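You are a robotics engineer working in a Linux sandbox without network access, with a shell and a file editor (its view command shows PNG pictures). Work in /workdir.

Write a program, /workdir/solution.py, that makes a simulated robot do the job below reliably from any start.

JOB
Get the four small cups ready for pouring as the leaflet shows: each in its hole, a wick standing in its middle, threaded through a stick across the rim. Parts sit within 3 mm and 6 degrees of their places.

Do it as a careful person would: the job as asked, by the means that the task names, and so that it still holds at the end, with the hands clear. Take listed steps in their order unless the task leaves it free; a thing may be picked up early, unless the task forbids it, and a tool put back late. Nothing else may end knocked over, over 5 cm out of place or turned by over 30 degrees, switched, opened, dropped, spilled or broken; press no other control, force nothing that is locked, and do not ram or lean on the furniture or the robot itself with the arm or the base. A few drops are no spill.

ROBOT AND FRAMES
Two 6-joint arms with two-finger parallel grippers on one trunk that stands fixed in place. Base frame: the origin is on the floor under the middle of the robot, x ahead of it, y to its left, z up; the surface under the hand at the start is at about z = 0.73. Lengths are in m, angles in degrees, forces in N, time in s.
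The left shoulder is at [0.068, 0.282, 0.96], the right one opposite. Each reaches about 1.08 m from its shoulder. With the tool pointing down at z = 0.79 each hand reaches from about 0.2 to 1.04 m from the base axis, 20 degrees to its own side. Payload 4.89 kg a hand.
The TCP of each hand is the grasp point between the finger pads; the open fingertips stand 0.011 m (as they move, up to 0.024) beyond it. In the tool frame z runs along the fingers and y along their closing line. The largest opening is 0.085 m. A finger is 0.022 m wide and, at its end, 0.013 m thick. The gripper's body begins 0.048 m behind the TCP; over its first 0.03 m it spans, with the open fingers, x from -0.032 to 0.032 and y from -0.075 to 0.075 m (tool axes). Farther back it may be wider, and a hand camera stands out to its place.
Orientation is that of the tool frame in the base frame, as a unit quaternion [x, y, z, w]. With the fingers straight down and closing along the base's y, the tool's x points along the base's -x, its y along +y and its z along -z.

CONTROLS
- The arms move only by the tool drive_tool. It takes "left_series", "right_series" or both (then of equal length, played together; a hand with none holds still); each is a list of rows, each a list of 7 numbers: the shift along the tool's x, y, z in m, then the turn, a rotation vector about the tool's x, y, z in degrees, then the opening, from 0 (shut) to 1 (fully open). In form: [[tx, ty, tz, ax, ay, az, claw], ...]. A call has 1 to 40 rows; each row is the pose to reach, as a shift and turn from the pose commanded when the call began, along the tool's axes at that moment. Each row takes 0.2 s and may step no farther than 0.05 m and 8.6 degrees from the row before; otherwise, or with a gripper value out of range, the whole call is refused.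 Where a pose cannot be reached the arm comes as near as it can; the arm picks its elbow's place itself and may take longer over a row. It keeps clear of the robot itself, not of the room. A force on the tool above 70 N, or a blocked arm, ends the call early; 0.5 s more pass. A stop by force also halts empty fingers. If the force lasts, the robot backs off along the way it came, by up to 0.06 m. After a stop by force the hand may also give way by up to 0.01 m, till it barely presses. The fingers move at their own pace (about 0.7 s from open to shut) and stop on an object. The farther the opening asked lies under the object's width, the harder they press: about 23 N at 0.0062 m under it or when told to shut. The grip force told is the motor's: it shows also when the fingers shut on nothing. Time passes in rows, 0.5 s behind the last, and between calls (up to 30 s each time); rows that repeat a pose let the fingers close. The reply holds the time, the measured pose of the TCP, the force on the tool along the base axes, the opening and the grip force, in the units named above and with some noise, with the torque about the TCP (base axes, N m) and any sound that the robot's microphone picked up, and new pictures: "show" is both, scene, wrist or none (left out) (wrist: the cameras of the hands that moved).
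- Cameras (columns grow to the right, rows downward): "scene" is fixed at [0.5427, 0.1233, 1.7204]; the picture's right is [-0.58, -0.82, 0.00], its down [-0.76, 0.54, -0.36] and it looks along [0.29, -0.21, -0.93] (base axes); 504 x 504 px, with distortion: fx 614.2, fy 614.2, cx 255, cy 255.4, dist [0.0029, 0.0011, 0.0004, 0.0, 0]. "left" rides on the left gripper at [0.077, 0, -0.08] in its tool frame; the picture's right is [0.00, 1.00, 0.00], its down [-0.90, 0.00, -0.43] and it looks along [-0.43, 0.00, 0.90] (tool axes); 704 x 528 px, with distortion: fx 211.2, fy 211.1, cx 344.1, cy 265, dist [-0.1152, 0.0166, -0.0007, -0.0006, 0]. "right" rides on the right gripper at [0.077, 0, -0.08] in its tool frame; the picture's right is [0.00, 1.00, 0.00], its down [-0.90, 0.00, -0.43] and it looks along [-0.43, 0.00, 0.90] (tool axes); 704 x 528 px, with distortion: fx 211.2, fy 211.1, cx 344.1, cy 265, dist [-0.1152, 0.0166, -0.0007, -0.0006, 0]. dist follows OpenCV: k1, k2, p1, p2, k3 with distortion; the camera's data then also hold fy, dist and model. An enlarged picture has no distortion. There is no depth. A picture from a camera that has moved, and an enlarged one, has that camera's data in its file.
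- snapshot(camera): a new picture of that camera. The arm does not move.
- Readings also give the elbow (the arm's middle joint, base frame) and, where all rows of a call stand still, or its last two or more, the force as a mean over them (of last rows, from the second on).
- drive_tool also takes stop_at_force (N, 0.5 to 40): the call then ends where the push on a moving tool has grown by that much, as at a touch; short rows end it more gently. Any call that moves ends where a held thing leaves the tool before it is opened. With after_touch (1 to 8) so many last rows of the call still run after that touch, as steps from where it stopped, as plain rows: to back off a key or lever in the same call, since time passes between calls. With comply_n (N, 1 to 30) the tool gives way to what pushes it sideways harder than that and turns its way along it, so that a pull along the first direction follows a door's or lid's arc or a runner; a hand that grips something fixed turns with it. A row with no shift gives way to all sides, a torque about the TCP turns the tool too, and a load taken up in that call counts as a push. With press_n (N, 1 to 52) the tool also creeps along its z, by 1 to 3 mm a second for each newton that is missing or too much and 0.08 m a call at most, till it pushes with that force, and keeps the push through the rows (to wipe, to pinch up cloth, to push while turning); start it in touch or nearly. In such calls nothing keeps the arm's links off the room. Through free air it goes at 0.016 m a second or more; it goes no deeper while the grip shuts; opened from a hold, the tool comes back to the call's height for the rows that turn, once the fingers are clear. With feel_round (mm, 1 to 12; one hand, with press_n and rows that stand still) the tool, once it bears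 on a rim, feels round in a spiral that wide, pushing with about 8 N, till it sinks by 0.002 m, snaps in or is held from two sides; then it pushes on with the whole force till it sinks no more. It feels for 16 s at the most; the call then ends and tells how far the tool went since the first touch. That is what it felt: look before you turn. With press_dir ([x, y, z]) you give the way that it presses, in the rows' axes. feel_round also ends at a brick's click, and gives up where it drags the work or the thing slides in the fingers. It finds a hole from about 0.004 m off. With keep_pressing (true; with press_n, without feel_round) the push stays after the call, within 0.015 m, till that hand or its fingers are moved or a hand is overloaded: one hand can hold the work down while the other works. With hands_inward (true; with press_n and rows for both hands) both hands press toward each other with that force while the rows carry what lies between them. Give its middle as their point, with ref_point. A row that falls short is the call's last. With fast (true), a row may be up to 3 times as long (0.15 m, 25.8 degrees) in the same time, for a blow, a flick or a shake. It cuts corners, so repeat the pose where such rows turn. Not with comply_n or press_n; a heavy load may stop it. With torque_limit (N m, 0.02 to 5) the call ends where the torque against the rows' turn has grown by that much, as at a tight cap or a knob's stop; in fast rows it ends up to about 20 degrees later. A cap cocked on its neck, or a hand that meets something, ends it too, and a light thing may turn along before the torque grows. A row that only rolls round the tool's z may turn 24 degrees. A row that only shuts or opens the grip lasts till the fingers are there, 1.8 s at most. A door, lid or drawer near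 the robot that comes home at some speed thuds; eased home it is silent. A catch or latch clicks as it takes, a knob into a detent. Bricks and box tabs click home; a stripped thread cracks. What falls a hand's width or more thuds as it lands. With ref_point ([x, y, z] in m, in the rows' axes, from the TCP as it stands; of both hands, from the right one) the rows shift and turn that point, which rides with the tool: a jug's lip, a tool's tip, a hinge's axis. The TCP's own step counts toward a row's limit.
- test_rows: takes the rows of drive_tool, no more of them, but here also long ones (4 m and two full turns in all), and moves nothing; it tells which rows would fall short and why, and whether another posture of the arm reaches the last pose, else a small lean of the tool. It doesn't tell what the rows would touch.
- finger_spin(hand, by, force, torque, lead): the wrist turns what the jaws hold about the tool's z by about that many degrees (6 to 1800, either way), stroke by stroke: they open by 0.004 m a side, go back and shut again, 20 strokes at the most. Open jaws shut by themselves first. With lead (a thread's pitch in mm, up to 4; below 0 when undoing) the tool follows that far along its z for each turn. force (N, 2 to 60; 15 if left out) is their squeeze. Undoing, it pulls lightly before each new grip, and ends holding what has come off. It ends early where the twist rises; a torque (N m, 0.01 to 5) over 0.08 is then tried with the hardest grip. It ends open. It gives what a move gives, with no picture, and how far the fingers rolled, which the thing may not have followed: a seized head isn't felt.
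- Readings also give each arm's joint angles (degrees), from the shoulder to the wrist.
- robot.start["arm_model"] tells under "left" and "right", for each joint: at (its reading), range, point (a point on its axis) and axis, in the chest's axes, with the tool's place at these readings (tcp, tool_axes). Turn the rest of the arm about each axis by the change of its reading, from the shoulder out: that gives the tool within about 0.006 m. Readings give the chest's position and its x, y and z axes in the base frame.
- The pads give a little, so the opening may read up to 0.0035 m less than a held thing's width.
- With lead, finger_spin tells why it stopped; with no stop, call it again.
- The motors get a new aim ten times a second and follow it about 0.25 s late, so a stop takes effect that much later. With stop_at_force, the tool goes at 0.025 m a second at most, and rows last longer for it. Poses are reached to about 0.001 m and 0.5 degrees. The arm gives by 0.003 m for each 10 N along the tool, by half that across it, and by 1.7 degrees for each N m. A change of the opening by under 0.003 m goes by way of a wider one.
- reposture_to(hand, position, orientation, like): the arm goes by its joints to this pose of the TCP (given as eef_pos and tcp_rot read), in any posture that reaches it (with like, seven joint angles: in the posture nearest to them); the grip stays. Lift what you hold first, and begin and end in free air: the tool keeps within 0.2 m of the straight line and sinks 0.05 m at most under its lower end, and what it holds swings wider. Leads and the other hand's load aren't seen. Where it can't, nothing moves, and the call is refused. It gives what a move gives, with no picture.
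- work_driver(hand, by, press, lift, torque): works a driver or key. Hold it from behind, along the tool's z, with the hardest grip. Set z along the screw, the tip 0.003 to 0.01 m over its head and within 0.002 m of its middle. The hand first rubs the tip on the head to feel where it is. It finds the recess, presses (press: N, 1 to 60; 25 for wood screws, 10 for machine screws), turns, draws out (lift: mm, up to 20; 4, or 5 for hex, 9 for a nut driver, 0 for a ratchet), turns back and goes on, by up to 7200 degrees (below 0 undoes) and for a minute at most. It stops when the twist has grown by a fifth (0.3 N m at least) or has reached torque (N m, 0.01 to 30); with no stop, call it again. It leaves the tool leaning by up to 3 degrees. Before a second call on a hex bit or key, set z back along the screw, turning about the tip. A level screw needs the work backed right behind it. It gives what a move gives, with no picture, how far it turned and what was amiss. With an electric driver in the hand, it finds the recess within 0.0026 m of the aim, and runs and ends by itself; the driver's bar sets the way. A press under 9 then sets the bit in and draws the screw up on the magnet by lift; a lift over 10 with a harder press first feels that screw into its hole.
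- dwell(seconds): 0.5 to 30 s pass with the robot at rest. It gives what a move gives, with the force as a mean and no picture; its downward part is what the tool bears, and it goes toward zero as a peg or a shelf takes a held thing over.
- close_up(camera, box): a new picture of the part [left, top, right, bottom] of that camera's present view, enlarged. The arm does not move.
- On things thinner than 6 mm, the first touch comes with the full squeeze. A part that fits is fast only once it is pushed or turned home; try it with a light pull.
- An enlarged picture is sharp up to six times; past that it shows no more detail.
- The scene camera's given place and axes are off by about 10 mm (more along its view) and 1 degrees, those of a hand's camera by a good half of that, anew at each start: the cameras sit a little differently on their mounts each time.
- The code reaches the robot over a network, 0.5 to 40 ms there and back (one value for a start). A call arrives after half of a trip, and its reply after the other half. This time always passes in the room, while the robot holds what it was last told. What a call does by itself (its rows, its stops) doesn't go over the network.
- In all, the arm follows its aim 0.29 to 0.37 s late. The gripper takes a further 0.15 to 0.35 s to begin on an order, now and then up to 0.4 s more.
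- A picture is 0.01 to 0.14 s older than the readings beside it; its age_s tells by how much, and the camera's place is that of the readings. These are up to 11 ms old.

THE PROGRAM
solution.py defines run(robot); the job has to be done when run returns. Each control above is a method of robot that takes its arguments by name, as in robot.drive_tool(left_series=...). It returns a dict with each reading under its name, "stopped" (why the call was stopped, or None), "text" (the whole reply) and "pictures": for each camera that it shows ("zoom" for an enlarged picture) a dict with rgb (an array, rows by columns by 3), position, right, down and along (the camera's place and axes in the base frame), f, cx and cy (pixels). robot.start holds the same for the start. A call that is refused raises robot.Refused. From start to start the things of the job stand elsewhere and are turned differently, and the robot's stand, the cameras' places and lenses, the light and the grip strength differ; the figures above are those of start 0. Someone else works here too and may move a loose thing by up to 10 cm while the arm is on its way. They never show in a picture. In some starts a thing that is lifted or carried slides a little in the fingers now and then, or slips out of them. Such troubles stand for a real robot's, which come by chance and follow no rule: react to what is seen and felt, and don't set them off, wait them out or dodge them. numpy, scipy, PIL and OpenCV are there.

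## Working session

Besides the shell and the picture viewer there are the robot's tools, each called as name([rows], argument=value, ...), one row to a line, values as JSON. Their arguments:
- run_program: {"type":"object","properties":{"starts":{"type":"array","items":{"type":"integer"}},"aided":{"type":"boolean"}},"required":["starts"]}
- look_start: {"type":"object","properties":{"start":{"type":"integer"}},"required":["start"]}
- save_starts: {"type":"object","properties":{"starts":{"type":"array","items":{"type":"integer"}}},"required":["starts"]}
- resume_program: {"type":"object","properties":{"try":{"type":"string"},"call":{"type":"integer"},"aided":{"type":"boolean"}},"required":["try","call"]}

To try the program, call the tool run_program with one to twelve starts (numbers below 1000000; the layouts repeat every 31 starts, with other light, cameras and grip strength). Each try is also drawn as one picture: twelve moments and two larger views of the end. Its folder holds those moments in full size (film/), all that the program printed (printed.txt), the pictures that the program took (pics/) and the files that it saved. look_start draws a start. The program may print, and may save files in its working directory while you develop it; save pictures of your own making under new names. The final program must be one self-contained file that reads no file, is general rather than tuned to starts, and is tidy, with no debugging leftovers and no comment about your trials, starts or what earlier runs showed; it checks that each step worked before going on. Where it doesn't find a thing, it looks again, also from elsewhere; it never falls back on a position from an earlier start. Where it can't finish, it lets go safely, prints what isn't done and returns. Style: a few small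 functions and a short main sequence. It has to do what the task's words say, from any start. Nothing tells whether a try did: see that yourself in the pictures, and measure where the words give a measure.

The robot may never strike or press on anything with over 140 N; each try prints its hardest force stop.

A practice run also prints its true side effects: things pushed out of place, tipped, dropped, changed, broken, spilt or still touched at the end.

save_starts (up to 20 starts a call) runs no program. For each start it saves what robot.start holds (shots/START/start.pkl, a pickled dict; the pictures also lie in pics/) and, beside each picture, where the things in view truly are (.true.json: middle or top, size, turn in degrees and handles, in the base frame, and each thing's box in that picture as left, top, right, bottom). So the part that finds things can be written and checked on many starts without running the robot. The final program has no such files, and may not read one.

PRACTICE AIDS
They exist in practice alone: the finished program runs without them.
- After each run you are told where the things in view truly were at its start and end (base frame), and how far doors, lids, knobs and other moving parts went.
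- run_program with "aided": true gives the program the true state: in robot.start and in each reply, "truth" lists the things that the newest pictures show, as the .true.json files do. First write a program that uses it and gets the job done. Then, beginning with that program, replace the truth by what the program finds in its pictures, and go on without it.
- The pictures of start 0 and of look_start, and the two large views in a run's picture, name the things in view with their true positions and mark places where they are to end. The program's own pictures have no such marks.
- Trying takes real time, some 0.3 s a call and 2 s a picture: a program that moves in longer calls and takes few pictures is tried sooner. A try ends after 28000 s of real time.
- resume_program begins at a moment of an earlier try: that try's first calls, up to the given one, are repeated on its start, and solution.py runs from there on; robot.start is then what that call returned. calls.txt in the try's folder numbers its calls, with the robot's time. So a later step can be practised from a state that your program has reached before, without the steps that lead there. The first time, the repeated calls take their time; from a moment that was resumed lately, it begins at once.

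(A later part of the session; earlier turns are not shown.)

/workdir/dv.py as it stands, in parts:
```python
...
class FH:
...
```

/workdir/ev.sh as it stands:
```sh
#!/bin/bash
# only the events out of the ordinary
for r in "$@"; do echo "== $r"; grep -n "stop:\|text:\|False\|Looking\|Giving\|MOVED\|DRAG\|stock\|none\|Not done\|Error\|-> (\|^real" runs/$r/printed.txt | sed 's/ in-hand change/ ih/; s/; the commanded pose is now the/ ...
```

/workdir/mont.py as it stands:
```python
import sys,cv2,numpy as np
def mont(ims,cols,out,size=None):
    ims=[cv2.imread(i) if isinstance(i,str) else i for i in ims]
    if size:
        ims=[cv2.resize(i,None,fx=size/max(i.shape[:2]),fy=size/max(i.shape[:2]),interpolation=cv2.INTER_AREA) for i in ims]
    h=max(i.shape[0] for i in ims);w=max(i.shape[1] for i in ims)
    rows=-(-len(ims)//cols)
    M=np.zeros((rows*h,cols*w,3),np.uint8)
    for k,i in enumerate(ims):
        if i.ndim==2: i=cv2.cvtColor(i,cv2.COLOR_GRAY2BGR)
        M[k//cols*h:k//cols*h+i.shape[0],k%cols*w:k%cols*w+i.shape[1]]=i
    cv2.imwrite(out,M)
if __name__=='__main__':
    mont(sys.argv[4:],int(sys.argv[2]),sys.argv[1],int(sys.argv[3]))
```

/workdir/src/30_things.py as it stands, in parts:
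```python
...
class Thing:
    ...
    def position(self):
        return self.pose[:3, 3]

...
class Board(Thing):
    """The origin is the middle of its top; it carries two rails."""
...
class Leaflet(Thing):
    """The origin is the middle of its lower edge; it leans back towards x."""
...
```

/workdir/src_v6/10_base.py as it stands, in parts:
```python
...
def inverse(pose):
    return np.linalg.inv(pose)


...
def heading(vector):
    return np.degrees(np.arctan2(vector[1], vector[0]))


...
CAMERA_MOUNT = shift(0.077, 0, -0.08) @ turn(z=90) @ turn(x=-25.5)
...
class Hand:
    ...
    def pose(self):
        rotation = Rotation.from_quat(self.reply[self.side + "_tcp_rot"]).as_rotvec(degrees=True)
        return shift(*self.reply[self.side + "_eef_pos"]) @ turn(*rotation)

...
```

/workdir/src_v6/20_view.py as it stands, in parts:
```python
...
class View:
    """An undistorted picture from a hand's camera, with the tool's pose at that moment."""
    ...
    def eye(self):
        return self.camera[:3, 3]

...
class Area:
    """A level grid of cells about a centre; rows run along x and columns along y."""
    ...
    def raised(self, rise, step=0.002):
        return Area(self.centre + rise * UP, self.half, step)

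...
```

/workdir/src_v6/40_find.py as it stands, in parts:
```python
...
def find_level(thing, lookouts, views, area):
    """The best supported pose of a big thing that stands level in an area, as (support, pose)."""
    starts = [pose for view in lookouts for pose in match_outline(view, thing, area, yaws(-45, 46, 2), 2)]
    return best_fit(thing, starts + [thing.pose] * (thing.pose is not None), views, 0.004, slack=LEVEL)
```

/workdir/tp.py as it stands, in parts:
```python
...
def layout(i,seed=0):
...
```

run_program(starts=[104,38,50,40], aided=true)

```text
start 104: the program ran to its end; ended at 974 s after 528 calls; force stops 0; side effects: none; picture: runs/026_start104/film.png
truly, at the start (base frame, m): small paper cup middle [0.895, -0.146, 0.77], turned 0.0 degrees; long wick middle [0.77, 0.145, 0.784], turned 0.0 degrees; drilled craft stick middle [0.711, -0.371, 0.737], turned 49.0 degrees; small paper cup middle [0.895, 0.02, 0.77], turned 40.0 degrees; long wick middle [0.813, 0.097, 0.784], turned 0.0 degrees; drilled craft stick middle [0.958, -0.25, 0.732], turned -85.0 degrees; small paper cup middle [0.895, -0.229, 0.77], turned 80.0 degrees; long wick middle [0.856, 0.145, 0.784], turned 0.0 degrees; drilled craft stick middle [0.711, -0.437, 0.732], turned -104.0 degrees; small paper cup middle [0.895, -0.063, 0.77], turned 120.0 degrees; long wick middle [0.899, 0.097, 0.784], turned 0.0 degrees; drilled craft stick middle [0.999, -0.391, 0.732], turned -169.0 degrees; polka dot cup holder middle [0.787, -0.105, 0.753], turned -90.0 degrees; cup board middle [0.835, -0.12, 0.74], turned -90.0 degrees
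truly, at the end (base frame, m): small paper cup middle [0.787, 0.02, 0.778], turned 4.0 degrees; long wick middle [0.787, -0.147, 0.797], turned -27.0 degrees; drilled craft stick middle [0.788, 0.019, 0.811], turned 0.0 degrees; small paper cup middle [0.787, -0.064, 0.778], turned 42.0 degrees; long wick middle [0.787, -0.064, 0.797], turned -3.0 degrees; drilled craft stick middle [0.958, -0.25, 0.732], turned -85.0 degrees; small paper cup middle [0.786, -0.147, 0.778], turned 95.0 degrees; long wick middle [0.787, 0.019, 0.797], turned -11.0 degrees; drilled craft stick middle [0.787, -0.147, 0.811], turned 180.0 degrees; small paper cup middle [0.786, -0.23, 0.778], turned 119.0 degrees; long wick middle [0.786, -0.23, 0.797], turned -27.0 degrees; drilled craft stick middle [0.788, -0.065, 0.811], turned -180.0 degrees
5 call 481 missing [0, 0, 0]
  plan none 5s
Looking again: no stick is found that can be taken.
    see  holder [167, 168] True 0.80 (786.2 -104.8 766.8 y-0.1 t0.0) err [-0.8  0.2 -0.2] true y-90.0 t0
    see  stick [167, 168] True 0.76 (787.4 19.8 810.3 y-0.3 t0.0) err [-0.6  0.8 -0.7] true y0.0 t0
    see  orange cup [167, 168] True 0.72 (786.4 20.0 746.8 y30.1 t0.0) err [-0.6  0.  -0.2] true y4.0 t0
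    see  wick [167, 168] True 0.68 (786.5 19.6 751.8 y-29.9 t0.0) err [-0.5  0.6 -0.2] true y-11.0 t0
  => orange cup 0 True [-0.1  0.3] old
  => wick 0 True [ 0.  -0.1] old
  => stick 0 True [0.9 0.1] old
    see  holder [169, 170] True 0.84 (786.6 -104.5 766.8 y-0.2 t0.0) err [-0.4  0.5 -0.2] true y-90.0 t0
    see  stick [169, 170] True 0.78 (788.0 -63.9 810.4 y0.1 t0.0) err [ 0.   1.1 -0.6] true y-180.0 t0
    see  green cup [169, 170] True 0.72 (786.7 -63.1 746.9 y-30.5 t0.0) err [-0.3  0.9 -0.1] true y42.0 t0
    see  wick [169, 170] True 0.65 (786.4 -62.9 751.9 y-30.1 t0.0) err [-0.6  1.1 -0.1] true y-3.0 t0
  => green cup 1 True [-0.1 -0.1] old
  => wick 1 True [-0.3  0. ] old
  => stick 1 True [ 1.3 -0.9] old
    see  holder [171, 172] True 0.84 (786.9 -104.7 766.8 y-0.2 t0.0) err [-0.1  0.3 -0.2] true y-90.0 t0
    see  stick [171, 172] True 0.79 (786.9 -146.7 810.4 y-0.2 t0.0) err [-0.1  0.3 -0.6] true y180.0 t0
    see  blue cup [171, 172] True 0.80 (786.1 -147.1 746.9 y29.8 t0.0) err [ 0.1 -0.1 -0.1] true y95.0 t0
    see  wick [171, 172] True 0.65 (786.8 -146.7 751.9 y-44.9 t0.0) err [-0.2  0.3 -0.1] true y-27.0 t0
  => blue cup 2 True [-0.7 -1. ] old
  => wick 2 True [ 0.1 -0.5] old
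  => stick 2 True [ 0.2 -0.6] old
    see  holder [173, 174] True 0.83 (787.1 -104.1 766.8 y-0.2 t0.0) err [ 0.1  0.8 -0.2] true y-90.0 t0
    see  yellow cup [173, 174] True 0.61/0.66 (785.8 -229.8 746.9 y29.9 t0.0) err [-0.2  0.2 -0.1] true y119.0 t0
    see  wick [173, 174] True 0.73 (785.1 -229.2 751.9 y-45.5 t0.0) err [-0.9  0.8 -0.1] true y-27.0 t0
  => yellow cup 3 True [-0.9 -1.2] old
  => wick 3 True [-1.6 -0.5] old
  level Holder 0.38 (786.6 -104.6 766.8 y-0.0 t0.0)
  level Board 0.83 (834.8 -119.6 738.8 y-0.1 t0.0)
  level Leaflet 0.74 (994.0 -82.2 732.8 y-0.1 t0.0)
    found stick (957.5 -250.1 731.1 y-84.9 t1.4) err [-0.5 -0.1 -0.9] true y-85.0 t0
  stock 1s views 175 call 524 missing [0, 0, 0]
  plan none 7s
Giving up: no stick is found that can be taken.
Not done: the stick at the yellow cup's hole.
real 1652 cpu 191 clock 974 calls 528 pictures 187

start 38: the program ran to its end; ended at 753 s after 411 calls; force stops 0; side effects: none; picture: runs/026_start38/film.png
truly, at the start (base frame, m): small paper cup middle [0.845, -0.047, 0.77], turned 0.0 degrees; long wick middle [0.72, 0.245, 0.784], turned 0.0 degrees; drilled craft stick middle [0.679, -0.308, 0.74], turned 175.0 degrees; small paper cup middle [0.845, 0.119, 0.77], turned 40.0 degrees; long wick middle [0.763, 0.197, 0.784], turned 0.0 degrees; drilled craft stick middle [0.693, -0.258, 0.74], turned -17.0 degrees; small paper cup middle [0.923, -0.142, 0.761], turned -113.0 degrees; long wick middle [0.806, 0.245, 0.784], turned 0.0 degrees; drilled craft stick middle [0.917, -0.279, 0.732], turned -106.0 degrees; small paper cup middle [0.845, 0.036, 0.77], turned 120.0 degrees; long wick middle [0.849, 0.197, 0.784], turned 0.0 degrees; drilled craft stick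 middle [0.895, -0.245, 0.739], turned 48.0 degrees; polka dot cup holder middle [0.737, -0.005, 0.753], turned -90.0 degrees
truly, at the end (base frame, m): small paper cup middle [0.737, 0.119, 0.778], turned 20.0 degrees; long wick middle [0.737, -0.128, 0.797], turned -27.0 degrees; drilled craft stick middle [0.737, 0.119, 0.811], turned -180.0 degrees; small paper cup middle [0.736, 0.037, 0.778], turned 41.0 degrees; long wick middle [0.737, -0.046, 0.797], turned -12.0 degrees; drilled craft stick middle [0.737, 0.038, 0.811], turned 0.0 degrees; small paper cup middle [0.737, -0.047, 0.778], turned -98.0 degrees; long wick middle [0.737, 0.038, 0.797], turned -12.0 degrees; drilled craft stick middle [0.738, -0.047, 0.811], turned 180.0 degrees; small paper cup middle [0.737, -0.129, 0.778], turned 108.0 degrees; long wick middle [0.737, 0.119, 0.797], turned -12.0 degrees; drilled craft stick middle [0.736, -0.129, 0.811], turned 0.0 degrees; door middle [0.05, -0.672, 0.999], turned to 0.0 degrees (shut 0.0, open 100.0)
truly, parts that move: door turns from 0 (shut) to 100 (open) degrees: 0 at the start, 0 to 0 on the way, 0 at the end
err [-0.8 -0.  -0.4] true y0.0 t0
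    see  yellow cup [114, 115] True 0.67 (736.9 -128.5 747.1 y-45.1 t0.0) err [-0.1  0.5  0.1] true y108.0 t0
    see  wick [114, 115] True 0.69 (736.4 -128.1 752.1 y-45.2 t0.0) err [-0.6 -0.1  0.1] true y-27.0 t0
  => yellow cup 3 True [0.1 0.8] old
  => wick 3 True [-0.3  1.1] old
  => stick 3 True [-1.5  0.2] new
    see  holder [116, 117] True 0.77 (736.9 -4.9 767.0 y0.0 t0.0) err [-0.1  0.1 -0. ] true y-90.0 t0
    see  stick [116, 117] True 0.72/0.74 (737.1 119.7 810.6 y0.3 t0.0) err [ 0.1  0.7 -0.4] true y-180.0 t0
    see  orange cup [116, 117] True 0.65 (737.1 119.7 747.1 y44.9 t0.0) err [0.1 0.7 0.1] true y20.0 t0
    see  wick [116, 117] True 0.77 (736.9 119.5 752.1 y-30.2 t0.0) err [-0.1  0.5  0.1] true y-12.0 t0
  => orange cup 0 True [0.2 0.1] old
  => wick 0 True [ 0.1 -0.1] old
  => stick 0 True [0.2 0.1] old
    see  holder [118, 119] True 0.74 (736.8 -5.0 767.0 y-0.1 t0.0) err [-0.2  0.  -0. ] true y-90.0 t0
    see  stick [118, 119] True 0.68/0.71 (736.3 38.6 810.6 y-0.2 t0.0) err [-0.7  0.6 -0.4] true y0.0 t0
    see  green cup [118, 119] True 0.58/0.56 (735.8 37.0 747.1 y-30.5 t0.0) err [-0.2 -0.   0.1] true y41.0 t0
    see  wick [118, 119] True 0.78 (736.6 38.0 752.1 y-30.0 t0.0) err [-0.4 -0.   0.1] true y-12.0 t0
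  => green cup 1 True [-1.1  0.5] old
  => wick 1 True [-0.3  1.5] old
  => stick 1 True [-0.6  2.1] old
    see  holder [120, 121] True 0.80 (736.9 -4.6 767.0 y-0.1 t0.0) err [-0.1  0.4 -0. ] true y-90.0 t0
    see  stick [120, 121] True 0.68/0.71 (737.4 -46.5 810.6 y-0.1 t0.0) err [-0.6  0.5 -0.4] true y180.0 t0
    see  blue cup [120, 121] True 0.58/0.56 (736.8 -46.9 747.1 y30.0 t0.0) err [-0.2  0.1  0.1] true y-98.0 t0
    see  wick [120, 121] True 0.73 (736.8 -45.7 752.1 y-30.0 t0.0) err [-0.2  0.3  0.1] true y-12.0 t0
  => blue cup 2 True [-0.1 -0.9] old
  => wick 2 True [-0.   0.4] old
  => stick 2 True [ 0.6 -0.4] old
    see  holder [122, 123] True 0.80 (737.0 -4.7 767.0 y-0.0 t0.0) err [ 0.   0.3 -0. ] true y-90.0 t0
    see  stick [122, 123] True 0.69/0.73 (736.3 -129.0 810.6 y0.1 t0.0) err [ 0.3  0.  -0.4] true y0.0 t0
    see  yellow cup [122, 123] True 0.65 (737.1 -128.4 747.1 y-45.1 t0.0) err [0.1 0.6 0.1] true y108.0 t0
    see  wick [122, 123] True 0.69 (736.5 -127.9 752.1 y-45.2 t0.0) err [-0.5  0.1  0.1] true y-27.0 t0
  => yellow cup 3 True [0.2 0.8] old
  => wick 3 True [-0.4  1.3] old
  => stick 3 True [-0.6  0.3] old
real 1308 cpu 94 clock 753 calls 411 pictures 124

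start 50: the program ran to its end; ended at 761 s after 400 calls; force stops 0; side effects: none; picture: runs/026_start50/film.png
truly, at the start (base frame, m): small paper cup middle [0.845, -0.096, 0.77], turned 0.0 degrees; long wick middle [0.72, 0.195, 0.784], turned 0.0 degrees; drilled craft stick middle [0.669, -0.422, 0.732], turned 155.0 degrees; small paper cup middle [0.845, 0.07, 0.77], turned 40.0 degrees; long wick middle [0.763, 0.147, 0.784], turned 0.0 degrees; drilled craft stick middle [0.898, -0.303, 0.739], turned -176.0 degrees; small paper cup middle [0.908, -0.223, 0.766], turned 66.0 degrees; long wick middle [0.806, 0.195, 0.784], turned 0.0 degrees; drilled craft stick middle [0.747, -0.309, 0.74], turned -178.0 degrees; small paper cup middle [0.845, -0.013, 0.77], turned 120.0 degrees; long wick middle [0.849, 0.147, 0.784], turned 0.0 degrees; drilled craft stick middle [0.885, -0.374, 0.74], turned 25.0 degrees; polka dot cup holder middle [0.737, -0.055, 0.753], turned -90.0 degrees; cup board middle [0.785, -0.07, 0.74], turned -90.0 degrees
truly, at the end (base frame, m): small paper cup middle [0.736, 0.069, 0.778], turned 1.0 degrees; long wick middle [0.737, -0.013, 0.797], turned -12.0 degrees; drilled craft stick middle [0.738, -0.014, 0.811], turned -180.0 degrees; small paper cup middle [0.736, -0.013, 0.778], turned 41.0 degrees; long wick middle [0.737, 0.069, 0.797], turned -12.0 degrees; drilled craft stick middle [0.738, 0.069, 0.811], turned 180.0 degrees; small paper cup middle [0.738, -0.096, 0.778], turned 83.0 degrees; long wick middle [0.736, -0.179, 0.797], turned -27.0 degrees; drilled craft stick middle [0.737, -0.179, 0.811], turned 180.0 degrees; small paper cup middle [0.736, -0.18, 0.778], turned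 120.0 degrees; long wick middle [0.738, -0.096, 0.797], turned -12.0 degrees; drilled craft stick middle [0.737, -0.096, 0.811], turned 0.0 degrees
0.0 t0.0) err [-1.1 -0.6  0. ] true y180.0 t0
    see  yellow cup [117, 118] True 0.72 (736.5 -179.7 747.5 y30.0 t0.0) err [0.5 0.3 0.5] true y120.0 t0
    see  wick [117, 118] True 0.77 (736.0 -179.3 752.5 y-45.0 t0.0) err [-0.  -0.3  0.5] true y-27.0 t0
  => yellow cup 3 True [-0.4 -0. ] old
  => wick 3 True [-0.9  0.4] old
  => stick 3 True [-0.9  0.1] new
    see  holder [119, 120] True 0.84 (736.6 -55.4 767.4 y-0.0 t0.0) err [-0.4 -0.4  0.4] true y-90.0 t0
    see  stick [119, 120] True 0.76 (737.5 68.5 811.0 y-0.2 t0.0) err [-0.5 -0.5 -0. ] true y180.0 t0
    see  orange cup [119, 120] True 0.72 (736.1 68.9 747.5 y29.8 t0.0) err [ 0.1 -0.1  0.5] true y1.0 t0
    see  wick [119, 120] True 0.79 (736.0 69.1 752.5 y-30.2 t0.0) err [-1.   0.1  0.5] true y-12.0 t0
  => orange cup 0 True [-0.6 -0.2] old
  => wick 0 True [-0.7  0.1] old
  => stick 0 True [ 0.9 -0.6] old
    see  holder [121, 122] True 0.84 (736.8 -55.4 767.4 y-0.1 t0.0) err [-0.2 -0.4  0.4] true y-90.0 t0
    see  stick [121, 122] True 0.74/0.76 (737.1 -14.5 811.0 y0.2 t0.0) err [-0.9 -0.5 -0. ] true y-180.0 t0
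    see  green cup [121, 122] True 0.73 (735.8 -13.6 747.5 y-30.0 t0.0) err [-0.2 -0.6  0.5] true y41.0 t0
    see  wick [121, 122] True 0.74 (736.6 -13.5 752.5 y-30.0 t0.0) err [-0.4 -0.5  0.5] true y-12.0 t0
  => green cup 1 True [-1.1  0.3] old
  => wick 1 True [-0.3  0.5] old
  => stick 1 True [ 0.2 -0.5] old
    see  holder [123, 124] True 0.85 (737.0 -55.0 767.4 y-0.0 t0.0) err [ 0.  -0.   0.4] true y-90.0 t0
    see  stick [123, 124] True 0.74/0.76 (737.0 -95.8 811.0 y-0.1 t0.0) err [-0.   0.2 -0. ] true y0.0 t0
    see  blue cup [123, 124] True 0.69 (738.2 -95.8 747.5 y29.9 t0.0) err [0.2 0.2 0.5] true y83.0 t0
    see  wick [123, 124] True 0.75 (737.6 -96.0 752.5 y-30.0 t0.0) err [-0.4  0.   0.5] true y-12.0 t0
  => blue cup 2 True [1.2 0.7] old
  => wick 2 True [0.7 0.5] old
  => stick 2 True [-0.   0.7] old
    see  holder [125, 126] True 0.78 (736.9 -54.7 767.4 y0.0 t0.0) err [-0.1  0.3  0.4] true y-90.0 t0
    see  stick [125, 126] True 0.73/0.76 (735.8 -179.3 811.0 y0.0 t0.0) err [-1.2 -0.3  0. ] true y180.0 t0
    see  yellow cup [125, 126] True 0.70 (736.4 -179.4 747.5 y30.0 t0.0) err [0.4 0.6 0.5] true y120.0 t0
    see  wick [125, 126] True 0.78 (736.0 -179.2 752.5 y-45.0 t0.0) err [ 0.  -0.2  0.5] true y-27.0 t0
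  => yellow cup 3 True [-0.5 -0.2] old
  => wick 3 True [-0.9  0. ] old
  => stick 3 True [-1.1 -0. ] old
real 1346 cpu 88 clock 761 calls 400 pictures 127

start 40: the program ran to its end; ended at 706 s after 396 calls; force stops 0; side effects: none; picture: runs/026_start40/film.png
truly, at the start (base frame, m): small paper cup middle [0.931, 0.016, 0.761], turned 93.0 degrees; long wick middle [0.72, 0.295, 0.784], turned 0.0 degrees; drilled craft stick middle [0.699, -0.306, 0.737], turned -79.0 degrees; small paper cup middle [0.845, 0.17, 0.77], turned 40.0 degrees; long wick middle [0.763, 0.247, 0.784], turned 0.0 degrees; drilled craft stick middle [0.906, -0.29, 0.737], turned 116.0 degrees; small paper cup middle [0.858, -0.146, 0.77], turned 14.0 degrees; long wick middle [0.806, 0.295, 0.784], turned 0.0 degrees; drilled craft stick middle [0.853, -0.297, 0.737], turned -45.0 degrees; small paper cup middle [0.845, 0.087, 0.77], turned 120.0 degrees; long wick middle [0.849, 0.247, 0.784], turned 0.0 degrees; drilled craft stick middle [0.935, -0.169, 0.732], turned 69.0 degrees; polka dot cup holder middle [0.737, 0.045, 0.753], turned -90.0 degrees; cup board middle [0.785, 0.03, 0.74], turned -90.0 degrees
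truly, at the end (base frame, m): small paper cup middle [0.737, 0.169, 0.778], turned 95.0 degrees; long wick middle [0.736, -0.079, 0.797], turned -12.0 degrees; drilled craft stick middle [0.739, 0.086, 0.811], turned 0.0 degrees; small paper cup middle [0.738, 0.086, 0.778], turned 41.0 degrees; long wick middle [0.737, 0.004, 0.797], turned -12.0 degrees; drilled craft stick middle [0.736, -0.079, 0.811], turned -180.0 degrees; small paper cup middle [0.737, 0.004, 0.778], turned 29.0 degrees; long wick middle [0.737, 0.086, 0.797], turned -12.0 degrees; drilled craft stick middle [0.738, 0.169, 0.811], turned 0.0 degrees; small paper cup middle [0.736, -0.079, 0.778], turned 121.0 degrees; long wick middle [0.737, 0.169, 0.797], turned 3.0 degrees; drilled craft stick middle [0.738, 0.004, 0.811], turned 0.0 degrees; door middle [0.05, -0.622, 0.999], turned to 0.0 degrees (shut 0.0, open 100.0)
truly, parts that move: door turns from 0 (shut) to 100 (open) degrees: 0 at the start, 0 to 0 on the way, 0 at the end
.5 y0.1 t0.0) err [-0.5 -0.1 -0.5] true y-180.0 t0
    see  yellow cup [111, 112] True 0.67 (735.7 -78.8 747.0 y-30.2 t0.0) err [-0.3  0.2 -0. ] true y121.0 t0
    see  wick [111, 112] True 0.78 (735.5 -78.9 752.0 y-30.1 t0.0) err [-0.5  0.1 -0. ] true y-12.0 t0
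  => yellow cup 3 True [-1.3  0.5] old
  => wick 3 True [-1.5  0.4] old
  => stick 3 True [-1.5  0.2] new
    see  holder [113, 114] True 0.81 (736.8 44.9 766.9 y-0.1 t0.0) err [-0.2 -0.1 -0.1] true y-90.0 t0
    see  stick [113, 114] True 0.75/0.82 (737.3 169.1 810.5 y0.2 t0.0) err [-0.7  0.1 -0.5] true y0.0 t0
    see  orange cup [113, 114] True 0.70 (737.0 168.9 747.0 y-29.7 t0.0) err [ 0.  -0.1 -0. ] true y95.0 t0
    see  wick [113, 114] True 0.71 (736.6 169.4 752.0 y-15.0 t0.0) err [-0.4  0.4 -0. ] true y3.0 t0
  => orange cup 0 True [ 0.  -0.5] old
  => wick 0 True [-0.4  0.1] old
  => stick 0 True [ 0.2 -0.3] old
    see  holder [115, 116] True 0.73 (737.0 44.6 766.9 y0.0 t0.0) err [ 0.  -0.4 -0.1] true y-90.0 t0
    see  stick [115, 116] True 0.73/0.78 (738.7 85.5 810.5 y0.0 t0.0) err [-0.3 -0.5 -0.5] true y0.0 t0
    see  green cup [115, 116] True 0.74 (737.4 86.1 747.0 y-30.3 t0.0) err [-0.6  0.1 -0. ] true y41.0 t0
    see  wick [115, 116] True 0.72 (737.2 86.0 752.0 y-29.8 t0.0) err [ 0.2 -0.  -0. ] true y-12.0 t0
  => green cup 1 True [ 0.4 -0. ] old
  => wick 1 True [ 0.2 -0.1] old
  => stick 1 True [ 1.7 -0.6] old
    see  holder [117, 118] True 0.81 (736.7 45.1 766.9 y0.0 t0.0) err [-0.3  0.1 -0.1] true y-90.0 t0
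    see  stick [117, 118] True 0.70/0.75 (737.0 3.5 810.5 y0.0 t0.0) err [-1.  -0.5 -0.5] true y0.0 t0
    see  blue cup [117, 118] True 0.69 (736.9 3.6 747.0 y30.3 t0.0) err [-0.1 -0.4 -0. ] true y29.0 t0
    see  wick [117, 118] True 0.72 (736.9 4.1 752.0 y-29.9 t0.0) err [-0.1  0.1 -0. ] true y-12.0 t0
  => blue cup 2 True [ 0.2 -0. ] old
  => wick 2 True [0.1 0.5] old
  => stick 2 True [ 0.3 -0.1] old
    see  holder [119, 120] True 0.82 (737.0 45.1 766.9 y0.0 t0.0) err [-0.   0.1 -0.1] true y-90.0 t0
    see  stick [119, 120] True 0.71/0.77 (735.7 -79.3 810.5 y0.1 t0.0) err [-0.3 -0.3 -0.5] true y-180.0 t0
    see  yellow cup [119, 120] True 0.67 (735.7 -78.9 747.0 y-30.2 t0.0) err [-0.3  0.1 -0. ] true y121.0 t0
    see  wick [119, 120] True 0.82 (735.5 -79.1 752.0 y-30.1 t0.0) err [-0.5 -0.1 -0. ] true y-12.0 t0
  => yellow cup 3 True [-1.4  0.6] old
  => wick 3 True [-1.6  0.3] old
  => stick 3 True [-1.4  0.1] old
real 1265 cpu 78 clock 706 calls 396 pictures 121
```

```bash
cd /workdir; ./ev.sh 026_start104 026_start38 026_start50 026_start40; grep -n "found\|level" runs/026_start104/printed.txt | head -40
```

```text
== 026_start104
23:  stock 36s views 9 call 63 missing [0, 0, 0]
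38:      stop: row 10 (left hand): the held thing left the tool [893.8  20.5 799.6] [0.3, -0.3, -0.2]
148:  DRAG right (711.1 -436.1 728.8 y75.9 t0.9) -> (704.4 -424.9 731.3 y75.9 t0.0) (np.float64(-14.115023395952548), array([-0., -0.,  0.])) call 315
165:  plan none 6s
166:Looking again: no stick is found that can be taken.
197:  stock 15s views 115 call 395 missing [0, 0, 0]
198:  plan none 8s
199:Looking again: no stick is found that can be taken.
230:  stock 2s views 135 call 438 missing [0, 0, 0]
231:  plan none 7s
232:Looking again: no stick is found that can be taken.
263:  stock 1s views 155 call 481 missing [0, 0, 0]
264:  plan none 5s
265:Looking again: no stick is found that can be taken.
296:  stock 1s views 175 call 524 missing [0, 0, 0]
297:  plan none 7s
298:Giving up: no stick is found that can be taken.
299:Not done: the stick at the yellow cup's hole.
300:real 1652 cpu 191 clock 974 calls 528 pictures 187
== 026_start38
23:  stock 34s views 9 call 63 missing [0, 0, 0]
31:      stop: row 7 (right hand): the held thing left the tool [737.2 119.8 807. ] [-0.2, 0.2, 0.0]
39:      stop: row 10 (left hand): the held thing left the tool [844.9 119.3 800.4] [0.3, -0.6, 0.3]
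51:      stop: row 10 (right hand): the held thing left the tool; the commanded pose is now th [ 922.6 -141.5  791.1] [0.0, 0.0, 0.6]
63:      stop: row 10 (left hand): the held thing left the tool [845.6  35.5 801.3] [-0.4, 0.5, 0.5]
151:  DRAG right (916.9 -278.7 731.5 y74.0 t0.0) -> (929.4 -282.3 731.5 y74.0 t0.0) (np.float64(-16.001722201867604), array([-0., -0.,  0.])) call 322
211:real 1308 cpu 94 clock 753 calls 411 pictures 124
== 026_start50
23:  stock 36s views 9 call 63 missing [0, 0, 0]
38:      stop: row 10 (left hand): the held thing left the tool [845.4  69.7 801.7] [-0.6, -0.7, -0.1]
43:      stop: row 8 (left hand): the held thing left the tool  [736.4 -13.8 808.5] [0.0, 0.5, 0.7]
62:      stop: row 10 (right hand): the held thing left the tool; the commanded pose is now th [845.  -13.2 800.9] [0.1, -0.5, 0.4]
165:  DRAG right (747.1 -308.7 740.9 y2.5 t0.0) -> (717.8 -302.2 740.9 y2.5 t0.0) (np.float64(92.49433875439969), array([ 0.,  0., -0.])) call 337
168:  DRAG right (734.5 -304.7 740.9 y2.2 t0.0) -> (725.7 -314.3 740.9 y2.2 t0.0) (np.float64(92.2289905448335), array([ 0.,  0., -0.])) call 347
213:real 1346 cpu 88 clock 761 calls 400 pictures 127
== 026_start40
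23:  stock 36s views 9 call 63 missing [0, 0, 0]
27:      stop: row 10 (left hand): the held thing left the tool [845.9 169.5 801.2] [0.6, 0.2, 0.9]
28:      stop: row 1 (left hand): the held thing left the tool  [845.9 169.4 801. ] [0.5, -0.5, 0.4]
40:      stop: row 10 (left hand): the held thing left the tool [930.4  15.6 792. ] [0.3, 0.4, 1.4]
41:      stop: row 1 (left hand): the held thing left the tool  [930.3  15.6 792. ] [0.3, -0.7, 0.1]
53:      stop: row 10 (right hand): the held thing left the tool; the commanded pose is now th [ 858.  -145.5  800.3] [-0.6, -0.7, 0.2]
65:      stop: row 10 (left hand): the held thing left the tool [845.   86.5 800.3] [-0.4, -0.4, 0.0]
210:real 1265 cpu 78 clock 706 calls 396 pictures 121
4:  level Holder 0.64 (786.6 -104.5 766.8 y-0.0 t0.0)
5:  level Board 0.58 (834.8 -119.7 738.8 y-0.1 t0.0)
6:  level Leaflet 0.71 (994.2 -81.4 732.8 y-0.0 t0.0)
7:    found orange cup (894.6 -146.4 739.3 y-0.0 t0.3) err [-0.6 -0.4  0.3] true y0.0 t0
8:    found green cup (894.5 19.6 739.4 y0.0 t0.2) err [-0.6 -0.4  0.4] true y40.0 t0
9:    found blue cup (894.6 -229.5 739.5 y-0.0 t0.3) err [-0.5 -0.4  0.5] true y80.0 t0
10:    found yellow cup (894.7 -63.6 739.5 y0.0 t0.3) err [-0.5 -0.5  0.5] true y120.0 t0
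11:    found stick (998.3 -391.1 731.4 y10.8 t0.6) err [-0.7 -0.1 -0.6] true y-169.0 t0
12:    found stick (709.9 -436.3 730.3 y75.7 t2.6) err [-1.1  0.7 -1.7] true y-104.0 t0
13:    found stick (710.7 -370.2 736.4 y49.0 t10.7) err [-0.3  0.8 -0.6] true y49.0 t9
14:    found stick (957.4 -249.9 731.8 y-84.8 t2.1) err [-0.6  0.1 -0.2] true y-85.0 t0
15:    found wick (898.6 97.1 739.2 y-0.0 t0.2) err [-0.5 -0.1  0.2] true y0.0 t0
16:    found wick (769.7 145.7 738.6 y-0.0 t0.2) err [-0.5  0.7 -0.4] true y0.0 t0
17:    found wick (812.5 97.3 738.7 y0.0 t0.2) err [-0.4  0.4 -0.3] true y0.0 t0
18:    found wick (855.5 145.2 739.1 y-0.0 t0.2) err [-0.6  0.2  0.1] true y0.0 t0
166:Looking again: no stick is found that can be taken.
193:  level Holder 0.32 (786.7 -104.9 766.8 y-0.0 t0.0)
194:  level Board 0.82 (834.8 -120.0 738.8 y-0.1 t0.0)
195:  level Leaflet 0.70 (995.4 -80.7 732.8 y-0.1 t0.0)
196:    found stick (956.8 -250.5 731.8 y-84.6 t1.5) err [-1.2 -0.5 -0.2] true y-85.0 t0
199:Looking again: no stick is found that can be taken.
226:  level Holder 0.42 (786.7 -104.4 766.8 y-0.1 t0.0)
227:  level Board 0.77 (834.7 -119.5 738.8 y-0.0 t0.0)
228:  level Leaflet 0.70 (993.9 -81.0 732.8 y-0.0 t0.0)
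229:    found stick (957.6 -249.9 731.2 y-85.2 t1.5) err [-0.4  0.1 -0.8] true y-85.0 t0
232:Looking again: no stick is found that can be taken.
259:  level Holder 0.33 (786.5 -104.5 766.8 y-0.1 t0.0)
260:  level Board 0.83 (834.8 -119.7 738.8 y-0.1 t0.0)
261:  level Leaflet 0.71 (994.9 -80.8 732.8 y-0.1 t0.0)
262:    found stick (957.6 -250.2 731.3 y-84.8 t1.3) err [-0.4 -0.2 -0.7] true y-85.0 t0
265:Looking again: no stick is found that can be taken.
292:  level Holder 0.38 (786.6 -104.6 766.8 y-0.0 t0.0)
293:  level Board 0.83 (834.8 -119.6 738.8 y-0.1 t0.0)
294:  level Leaflet 0.74 (994.0 -82.2 732.8 y-0.1 t0.0)
295:    found stick (957.5 -250.1 731.1 y-84.9 t1.4) err [-0.5 -0.1 -0.9] true y-85.0 t0
298:Giving up: no stick is found that can be taken.
```

```bash
cd /workdir; for d in runs/02[0-6]_start*; do s=${d##*start}; echo "$((s%31)) $(grep -m1 'level Holder' $d/printed.txt | cut -c20-60) $(grep -m1 'level Leaflet' $d/printed.txt)"; done | sort -n | uniq; python3 - <<'EOF'
import json
for i in range(31):
    T={}
    for c in ['scene','left','right']:
        for t in json.load(open(f'/workdir/shots/{i}/pics/000_{c}.true.json'))['things']: T[t['name']]=t
    print(i,[(k,v['centre'],v['yaw']) for k,v in T.items() if 'leaf' in k or 'holder' in k])
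EOF
```

```text
1    level Leaflet 0.55 (975.2 -69.8 732.8 y0.0 t0.0)
3  
7    level Leaflet 0.63 (974.8 -20.3 732.9 y-0.0 t0.0)
7  (736.8 -4.5 767.0 y-0.0 t0.0)   level Leaflet 0.68 (974.6 -19.9 733.0 y0.0 t0.0)
8    level Leaflet 0.58 (946.6 -73.4 733.3 y0.6 t0.0)
9  (737.1 45.0 766.9 y0.0 t0.0)   level Leaflet 0.64 (984.1 33.3 732.9 y1.6 t0.0)
11  
11    level Leaflet 0.71 (994.6 -81.6 732.9 y-0.0 t0.0)
11  (786.6 -104.5 766.8 y-0.0 t0.0)   level Leaflet 0.71 (994.2 -81.4 732.8 y-0.0 t0.0)
11  (786.8 -105.1 767.3 y0.0 t0.0)   level Leaflet 0.63 (994.1 -81.5 733.3 y0.1 t0.0)
17    level Leaflet 0.61 (1015.3 -13.8 733.5 y4.8 t0.0)
17    level Leaflet 0.63 (1015.5 -13.7 733.5 y4.8 t0.0)
18    level Leaflet 0.63 (982.9 -81.9 732.9 y-0.1 t0.0)
18  (736.7 -54.9 767.1 y-0.0 t0.0)   level Leaflet 0.65 (982.8 -81.2 733.1 y0.0 t0.0)
19  (736.8 -54.9 767.4 y-0.0 t0.0)   level Leaflet 0.68 (974.0 -81.2 733.4 y-1.8 t0.0)
20    level Leaflet 0.72 (1021.7 -59.8 733.4 y-1.7 t0.0)
20  (787.0 -104.8 767.0 y0.0 t0.0)   level Leaflet 0.60 (1021.2 -60.0 733.0 y-1.8 t0.0)
26  
26    level Leaflet 0.64 (975.6 31.0 732.9 y0.1 t0.0)
30    level Leaflet 0.65 (984.1 154.0 733.0 y-5.8 t0.0)
30  (786.9 45.3 767.4 y0.0 t0.0)   level Leaflet 0.62 (983.8 154.1 733.4 y-5.8 t0.0)
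0 [('polka dot cup holder', [0.787, -0.005, 0.753], -90.0)]
1 [('polka dot cup holder', [0.737, -0.055, 0.753], -90.0)]
2 [('polka dot cup holder', [0.737, -0.005, 0.753], -90.0)]
3 [('polka dot cup holder', [0.737, -0.105, 0.753], -90.0)]
4 [('polka dot cup holder', [0.787, -0.005, 0.753], -90.0)]
5 [('polka dot cup holder', [0.737, -0.055, 0.753], -90.0)]
6 [('polka dot cup holder', [0.737, -0.105, 0.753], -90.0)]
7 [('polka dot cup holder', [0.737, -0.005, 0.753], -90.0)]
8 [('polka dot cup holder', [0.737, -0.005, 0.753], -90.0)]
9 [('polka dot cup holder', [0.737, 0.045, 0.753], -90.0)]
10 [('polka dot cup holder', [0.737, -0.005, 0.753], -90.0)]
11 [('polka dot cup holder', [0.787, -0.105, 0.753], -90.0)]
12 [('polka dot cup holder', [0.737, 0.045, 0.753], -90.0)]
13 [('polka dot cup holder', [0.737, 0.045, 0.753], -90.0)]
14 [('polka dot cup holder', [0.787, -0.055, 0.753], -90.0)]
15 [('polka dot cup holder', [0.737, -0.105, 0.753], -90.0)]
16 [('polka dot cup holder', [0.737, -0.005, 0.753], -90.0)]
17 [('polka dot cup holder', [0.787, -0.055, 0.753], -90.0)]
18 [('polka dot cup holder', [0.737, -0.055, 0.753], -90.0)]
19 [('polka dot cup holder', [0.737, -0.055, 0.753], -90.0)]
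20 [('polka dot cup holder', [0.787, -0.105, 0.753], -90.0)]
21 [('polka dot cup holder', [0.737, -0.005, 0.753], -90.0)]
22 [('polka dot cup holder', [0.737, -0.005, 0.753], -90.0)]
23 [('polka dot cup holder', [0.737, -0.055, 0.753], -90.0)]
24 [('polka dot cup holder', [0.737, -0.055, 0.753], -90.0)]
25 [('polka dot cup holder', [0.737, -0.105, 0.753], -90.0)]
26 [('polka dot cup holder', [0.737, 0.045, 0.753], -90.0)]
27 [('polka dot cup holder', [0.737, -0.005, 0.753], -90.0)]
28 [('polka dot cup holder', [0.737, -0.055, 0.753], -90.0)]
29 [('polka dot cup holder', [0.737, -0.105, 0.753], -90.0)]
30 [('polka dot cup holder', [0.787, 0.045, 0.753], -90.0)]
```

```bash
cd /workdir; cat dv.py; cat > t28.py <<'EOF'
from tp import *
import pickle
out={}
for i in range(31):
    b=layout(i)
    p=pickle.load(open(f'shots/{i}/start.pkl','rb'))['pictures']['scene']
    cam=np.eye(4);cam[:3,:3]=Rotation.from_matrix(np.c_[p['right'],p['down'],p['along']]).as_matrix();cam[:3,3]=p['position']
    h=FH('left');h.mount_error=np.eye(4);h.calibrated=True
    h.width=0.085
    v=View(p,h,cam@inverse(CAMERA_MOUNT));v.hidden_below[3:-3,3:-3]=0
    area=Area(np.r_[b.holder.position[:2]+[0.09,-0.09],0.73],(0.24,0.5),0.001)
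    sb,pb=find_level(Board(),[v],[v],area.raised(0.009))
    behind=Area(area.centre+[0.18,0,0],(0.14,0.5),0.001)
    sl,pl=find_level(Leaflet(),[v],[v],behind.raised(0.003))
    L=b.board.pose@inverse(pb)@pl
    out[i]=[round(L[0,3],4),round(L[1,3],4),round(heading(L[:3,0]),1)]
    print(i,'%.2f %.2f'%(sb,sl),(pb-b.board.pose)[:2,3].round(3),out[i],flush=True)
json.dump(out,open('leaflets.json','w'))
EOF
python3 t28.py
```

```text
import glob,pickle,time,sys
exec(compile(''.join(open(f).read() for f in sorted(glob.glob('/workdir/src/*.py'))),'src','exec'))
from mont import mont
np.set_printoptions(precision=2,suppress=True,linewidth=170)
class FH:
    def __init__(s,side): s.side=side;s.sign=np.sign(SHOULDERS[side][1]);s.mount_error=np.eye(4);s.calibrated=True;s.width=0.085;s.load=None;s.wall=-np.inf
    reaches=Hand.reaches;facing=Hand.facing
class Log:
    def __init__(s,run):
        s.L=[e for f in sorted(glob.glob(f'/workdir/runs/{run}/log*.pkl')) for e in pickle.load(open(f,'rb'))];s.hands={k:FH(k) for k in('left','right')}
        for e in s.L: s.hands[e['side']].mount_error=e['mount']
    def __len__(s): return len(s.L)
    def __getitem__(s,k):
        if isinstance(k,slice): return [s[i] for i in range(*k.indices(len(s.L)))]
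        e=s.L[k];h=s.hands[e['side']];h.width=e['width'];p=dict(e['pic']);p['rgb']=cv2.imdecode(p['jpg'],1)
        v=View(p,h,e['tool']);v.e=e;v.rgb=p['rgb'];v.index=k;return v
def fits(v):
    out=[]
    for n,P,w in v.e.get('fits',[]):
        t=Cup('blue',P) if n=='Cup' else globals()[n](P);t.narrowing=w;out.append(t)
    return out
def draw(v,things=None,s=1,crop=False,mask=True):
    things=fits(v) if things is None else things
    im=cv2.resize(v.rgb[:,:,::-1],None,fx=s,fy=s,interpolation=cv2.INTER_CUBIC).copy();A=[]
    if mask:
        for c in cv2.findContours(v.clear,cv2.RETR_LIST,cv2.CHAIN_APPROX_SIMPLE)[0]: cv2.polylines(im,[(c*s).astype(np.int32)],True,(255,255,0),1)
    for t in things:
        P=apply(t.pose,t.edges(apply(inverse(t.pose),v.eye))[0]);U=(v.pixels(P)+.5)*s-.5;A.append(U)
        for u in U:
            if abs(u).max()<1e4: cv2.circle(im,tuple(int(round(a*16)) for a in u),18,(255,0,0),-1,cv2.LINE_AA,4)
    if crop and A:
        A=np.vstack(A);a=np.clip(A.min(0)-25,0,None).astype(int);b=np.clip(A.max(0)+25,30,None).astype(int);c=im[a[1]:b[1],a[0]:b[0]]
        if c.size: im=c.copy()
    cv2.putText(im,str(v.index),(5,25),0,0.9,(255,0,255),2)
    return im
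def pp(T): return '%.1f %.1f %.1f yaw %.2f tilt %.1f'%(*T[:3,3]*1000,heading(T[:3,0]),angle_between(T[:3,2],UP))
def bench_of(L):
    b=Bench.__new__(Bench);b.hands=list(L.hands.values());b.holder,b.board,b.leaflet=Holder(),Board(),Leaflet();b.loose=[];b.stations=[{} for _ in range(4)];b.at_work=None
    c=[t['centre'] for e in L.L for t in e['truth'] if 'holder' in t['name']]
    if c: b.holder.pose=shift(*c[0][:2],0.767)
    return b
def sweeps(L,k,k2=None):
    k2=k+9 if k2 is None else k2
    return [dict(above=L[a:a+3],slanting=L[a+3:a+6]) for a in(k,k2)]
if __name__=='__main__':
    L=Log(sys.argv[1]);ks=[int(k) for a in sys.argv[4:] for k in (range(*map(int,a.split(':'))) if ':' in a else [a])]
    mont([draw(L[k]) for k in ks],int(sys.argv[2]),'/workdir/v/a.png',int(sys.argv[3]))
0 0.58 0.79 [ 0.01 -0.01] [np.float64(1.0266), np.float64(-0.017), np.float64(1.1)]
1 0.68 0.81 [0.02 0.01] [np.float64(0.9749), np.float64(-0.0662), np.float64(-0.0)]
2 0.54 0.77 [0.02 0.  ] [np.float64(0.9845), np.float64(0.0619), np.float64(-1.3)]
3 0.66 0.88 [ 0.03 -0.01] [np.float64(0.9753), np.float64(-0.1189), np.float64(0.1)]
4 0.46 0.80 [0.   0.03] [np.float64(1.0294), np.float64(0.0018), np.float64(-2.2)]
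5 0.46 0.72 [ 0.03 -0.01] [np.float64(0.969), np.float64(-0.0739), np.float64(0.3)]
6 0.54 0.91 [-0.01 -0.01] [np.float64(0.9688), np.float64(-0.0799), np.float64(-1.6)]
7 0.69 0.88 [-0.01  0.02] [np.float64(0.9738), np.float64(-0.0198), np.float64(-0.1)]
8 0.47 0.75 [0.   0.01] [np.float64(0.9511), np.float64(-0.0828), np.float64(0.4)]
9 0.48 0.73 [0.01 0.02] [np.float64(0.9875), np.float64(0.0336), np.float64(1.4)]
10 0.68 0.91 [ 0.01 -0.01] [np.float64(0.9803), np.float64(-0.0217), np.float64(0.4)]
11 0.70 0.78 [ 0.01 -0.01] [np.float64(0.9945), np.float64(-0.0801), np.float64(0.0)]
12 0.54 0.68 [0.01 0.  ] [np.float64(0.9804), np.float64(0.0264), np.float64(-1.7)]
13 0.45 0.75 [ 0.01 -0.01] [np.float64(0.9574), np.float64(0.0878), np.float64(-2.0)]
14 0.50 0.77 [0.01 0.01] [np.float64(1.0384), np.float64(-0.0726), np.float64(0.3)]
15 0.48 0.76 [-0.01 -0.01] [np.float64(0.9776), np.float64(-0.1151), np.float64(-0.9)]
16 0.71 0.94 [ 0.03 -0.02] [np.float64(0.9503), np.float64(0.077), np.float64(1.2)]
17 0.70 0.72 [-0.  0.] [np.float64(1.0159), np.float64(-0.0137), np.float64(4.8)]
18 0.40 0.69 [-0.01 -0.01] [np.float64(0.9759), np.float64(-0.0715), np.float64(0.2)]
19 0.48 0.57 [-0.01 -0.01] [np.float64(1.1084), np.float64(-0.1206), np.float64(-1.9)]
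20 0.62 0.93 [-0.    0.01] [np.float64(1.0209), np.float64(-0.0593), np.float64(-2.0)]
21 0.45 0.77 [0. 0.] [np.float64(0.9719), np.float64(0.0809), np.float64(3.2)]
22 0.53 0.88 [0.01 0.01] [np.float64(0.9727), np.float64(-0.0014), np.float64(3.2)]
23 0.74 0.90 [ 0.02 -0.  ] [np.float64(0.9458), np.float64(-0.0546), np.float64(-3.1)]
24 0.50 0.78 [ 0.01 -0.02] [np.float64(0.9832), np.float64(-0.0762), np.float64(0.5)]
25 0.45 0.76 [0. 0.] [np.float64(0.9644), np.float64(-0.1071), np.float64(0.6)]
26 0.69 0.80 [-0.    0.02] [np.float64(0.9746), np.float64(0.0299), np.float64(-0.1)]
27 0.45 0.71 [-0.   -0.01] [np.float64(0.9718), np.float64(-0.0245), np.float64(0.4)]
28 0.50 0.77 [0.   0.05] [np.float64(0.9753), np.float64(-0.1304), np.float64(-2.9)]
29 0.61 0.78 [0.   0.02] [np.float64(0.9874), np.float64(-0.1429), np.float64(-1.0)]
30 0.68 0.92 [-0.01 -0.03] [np.float64(0.9836), np.float64(0.1535), np.float64(-5.7)]
```

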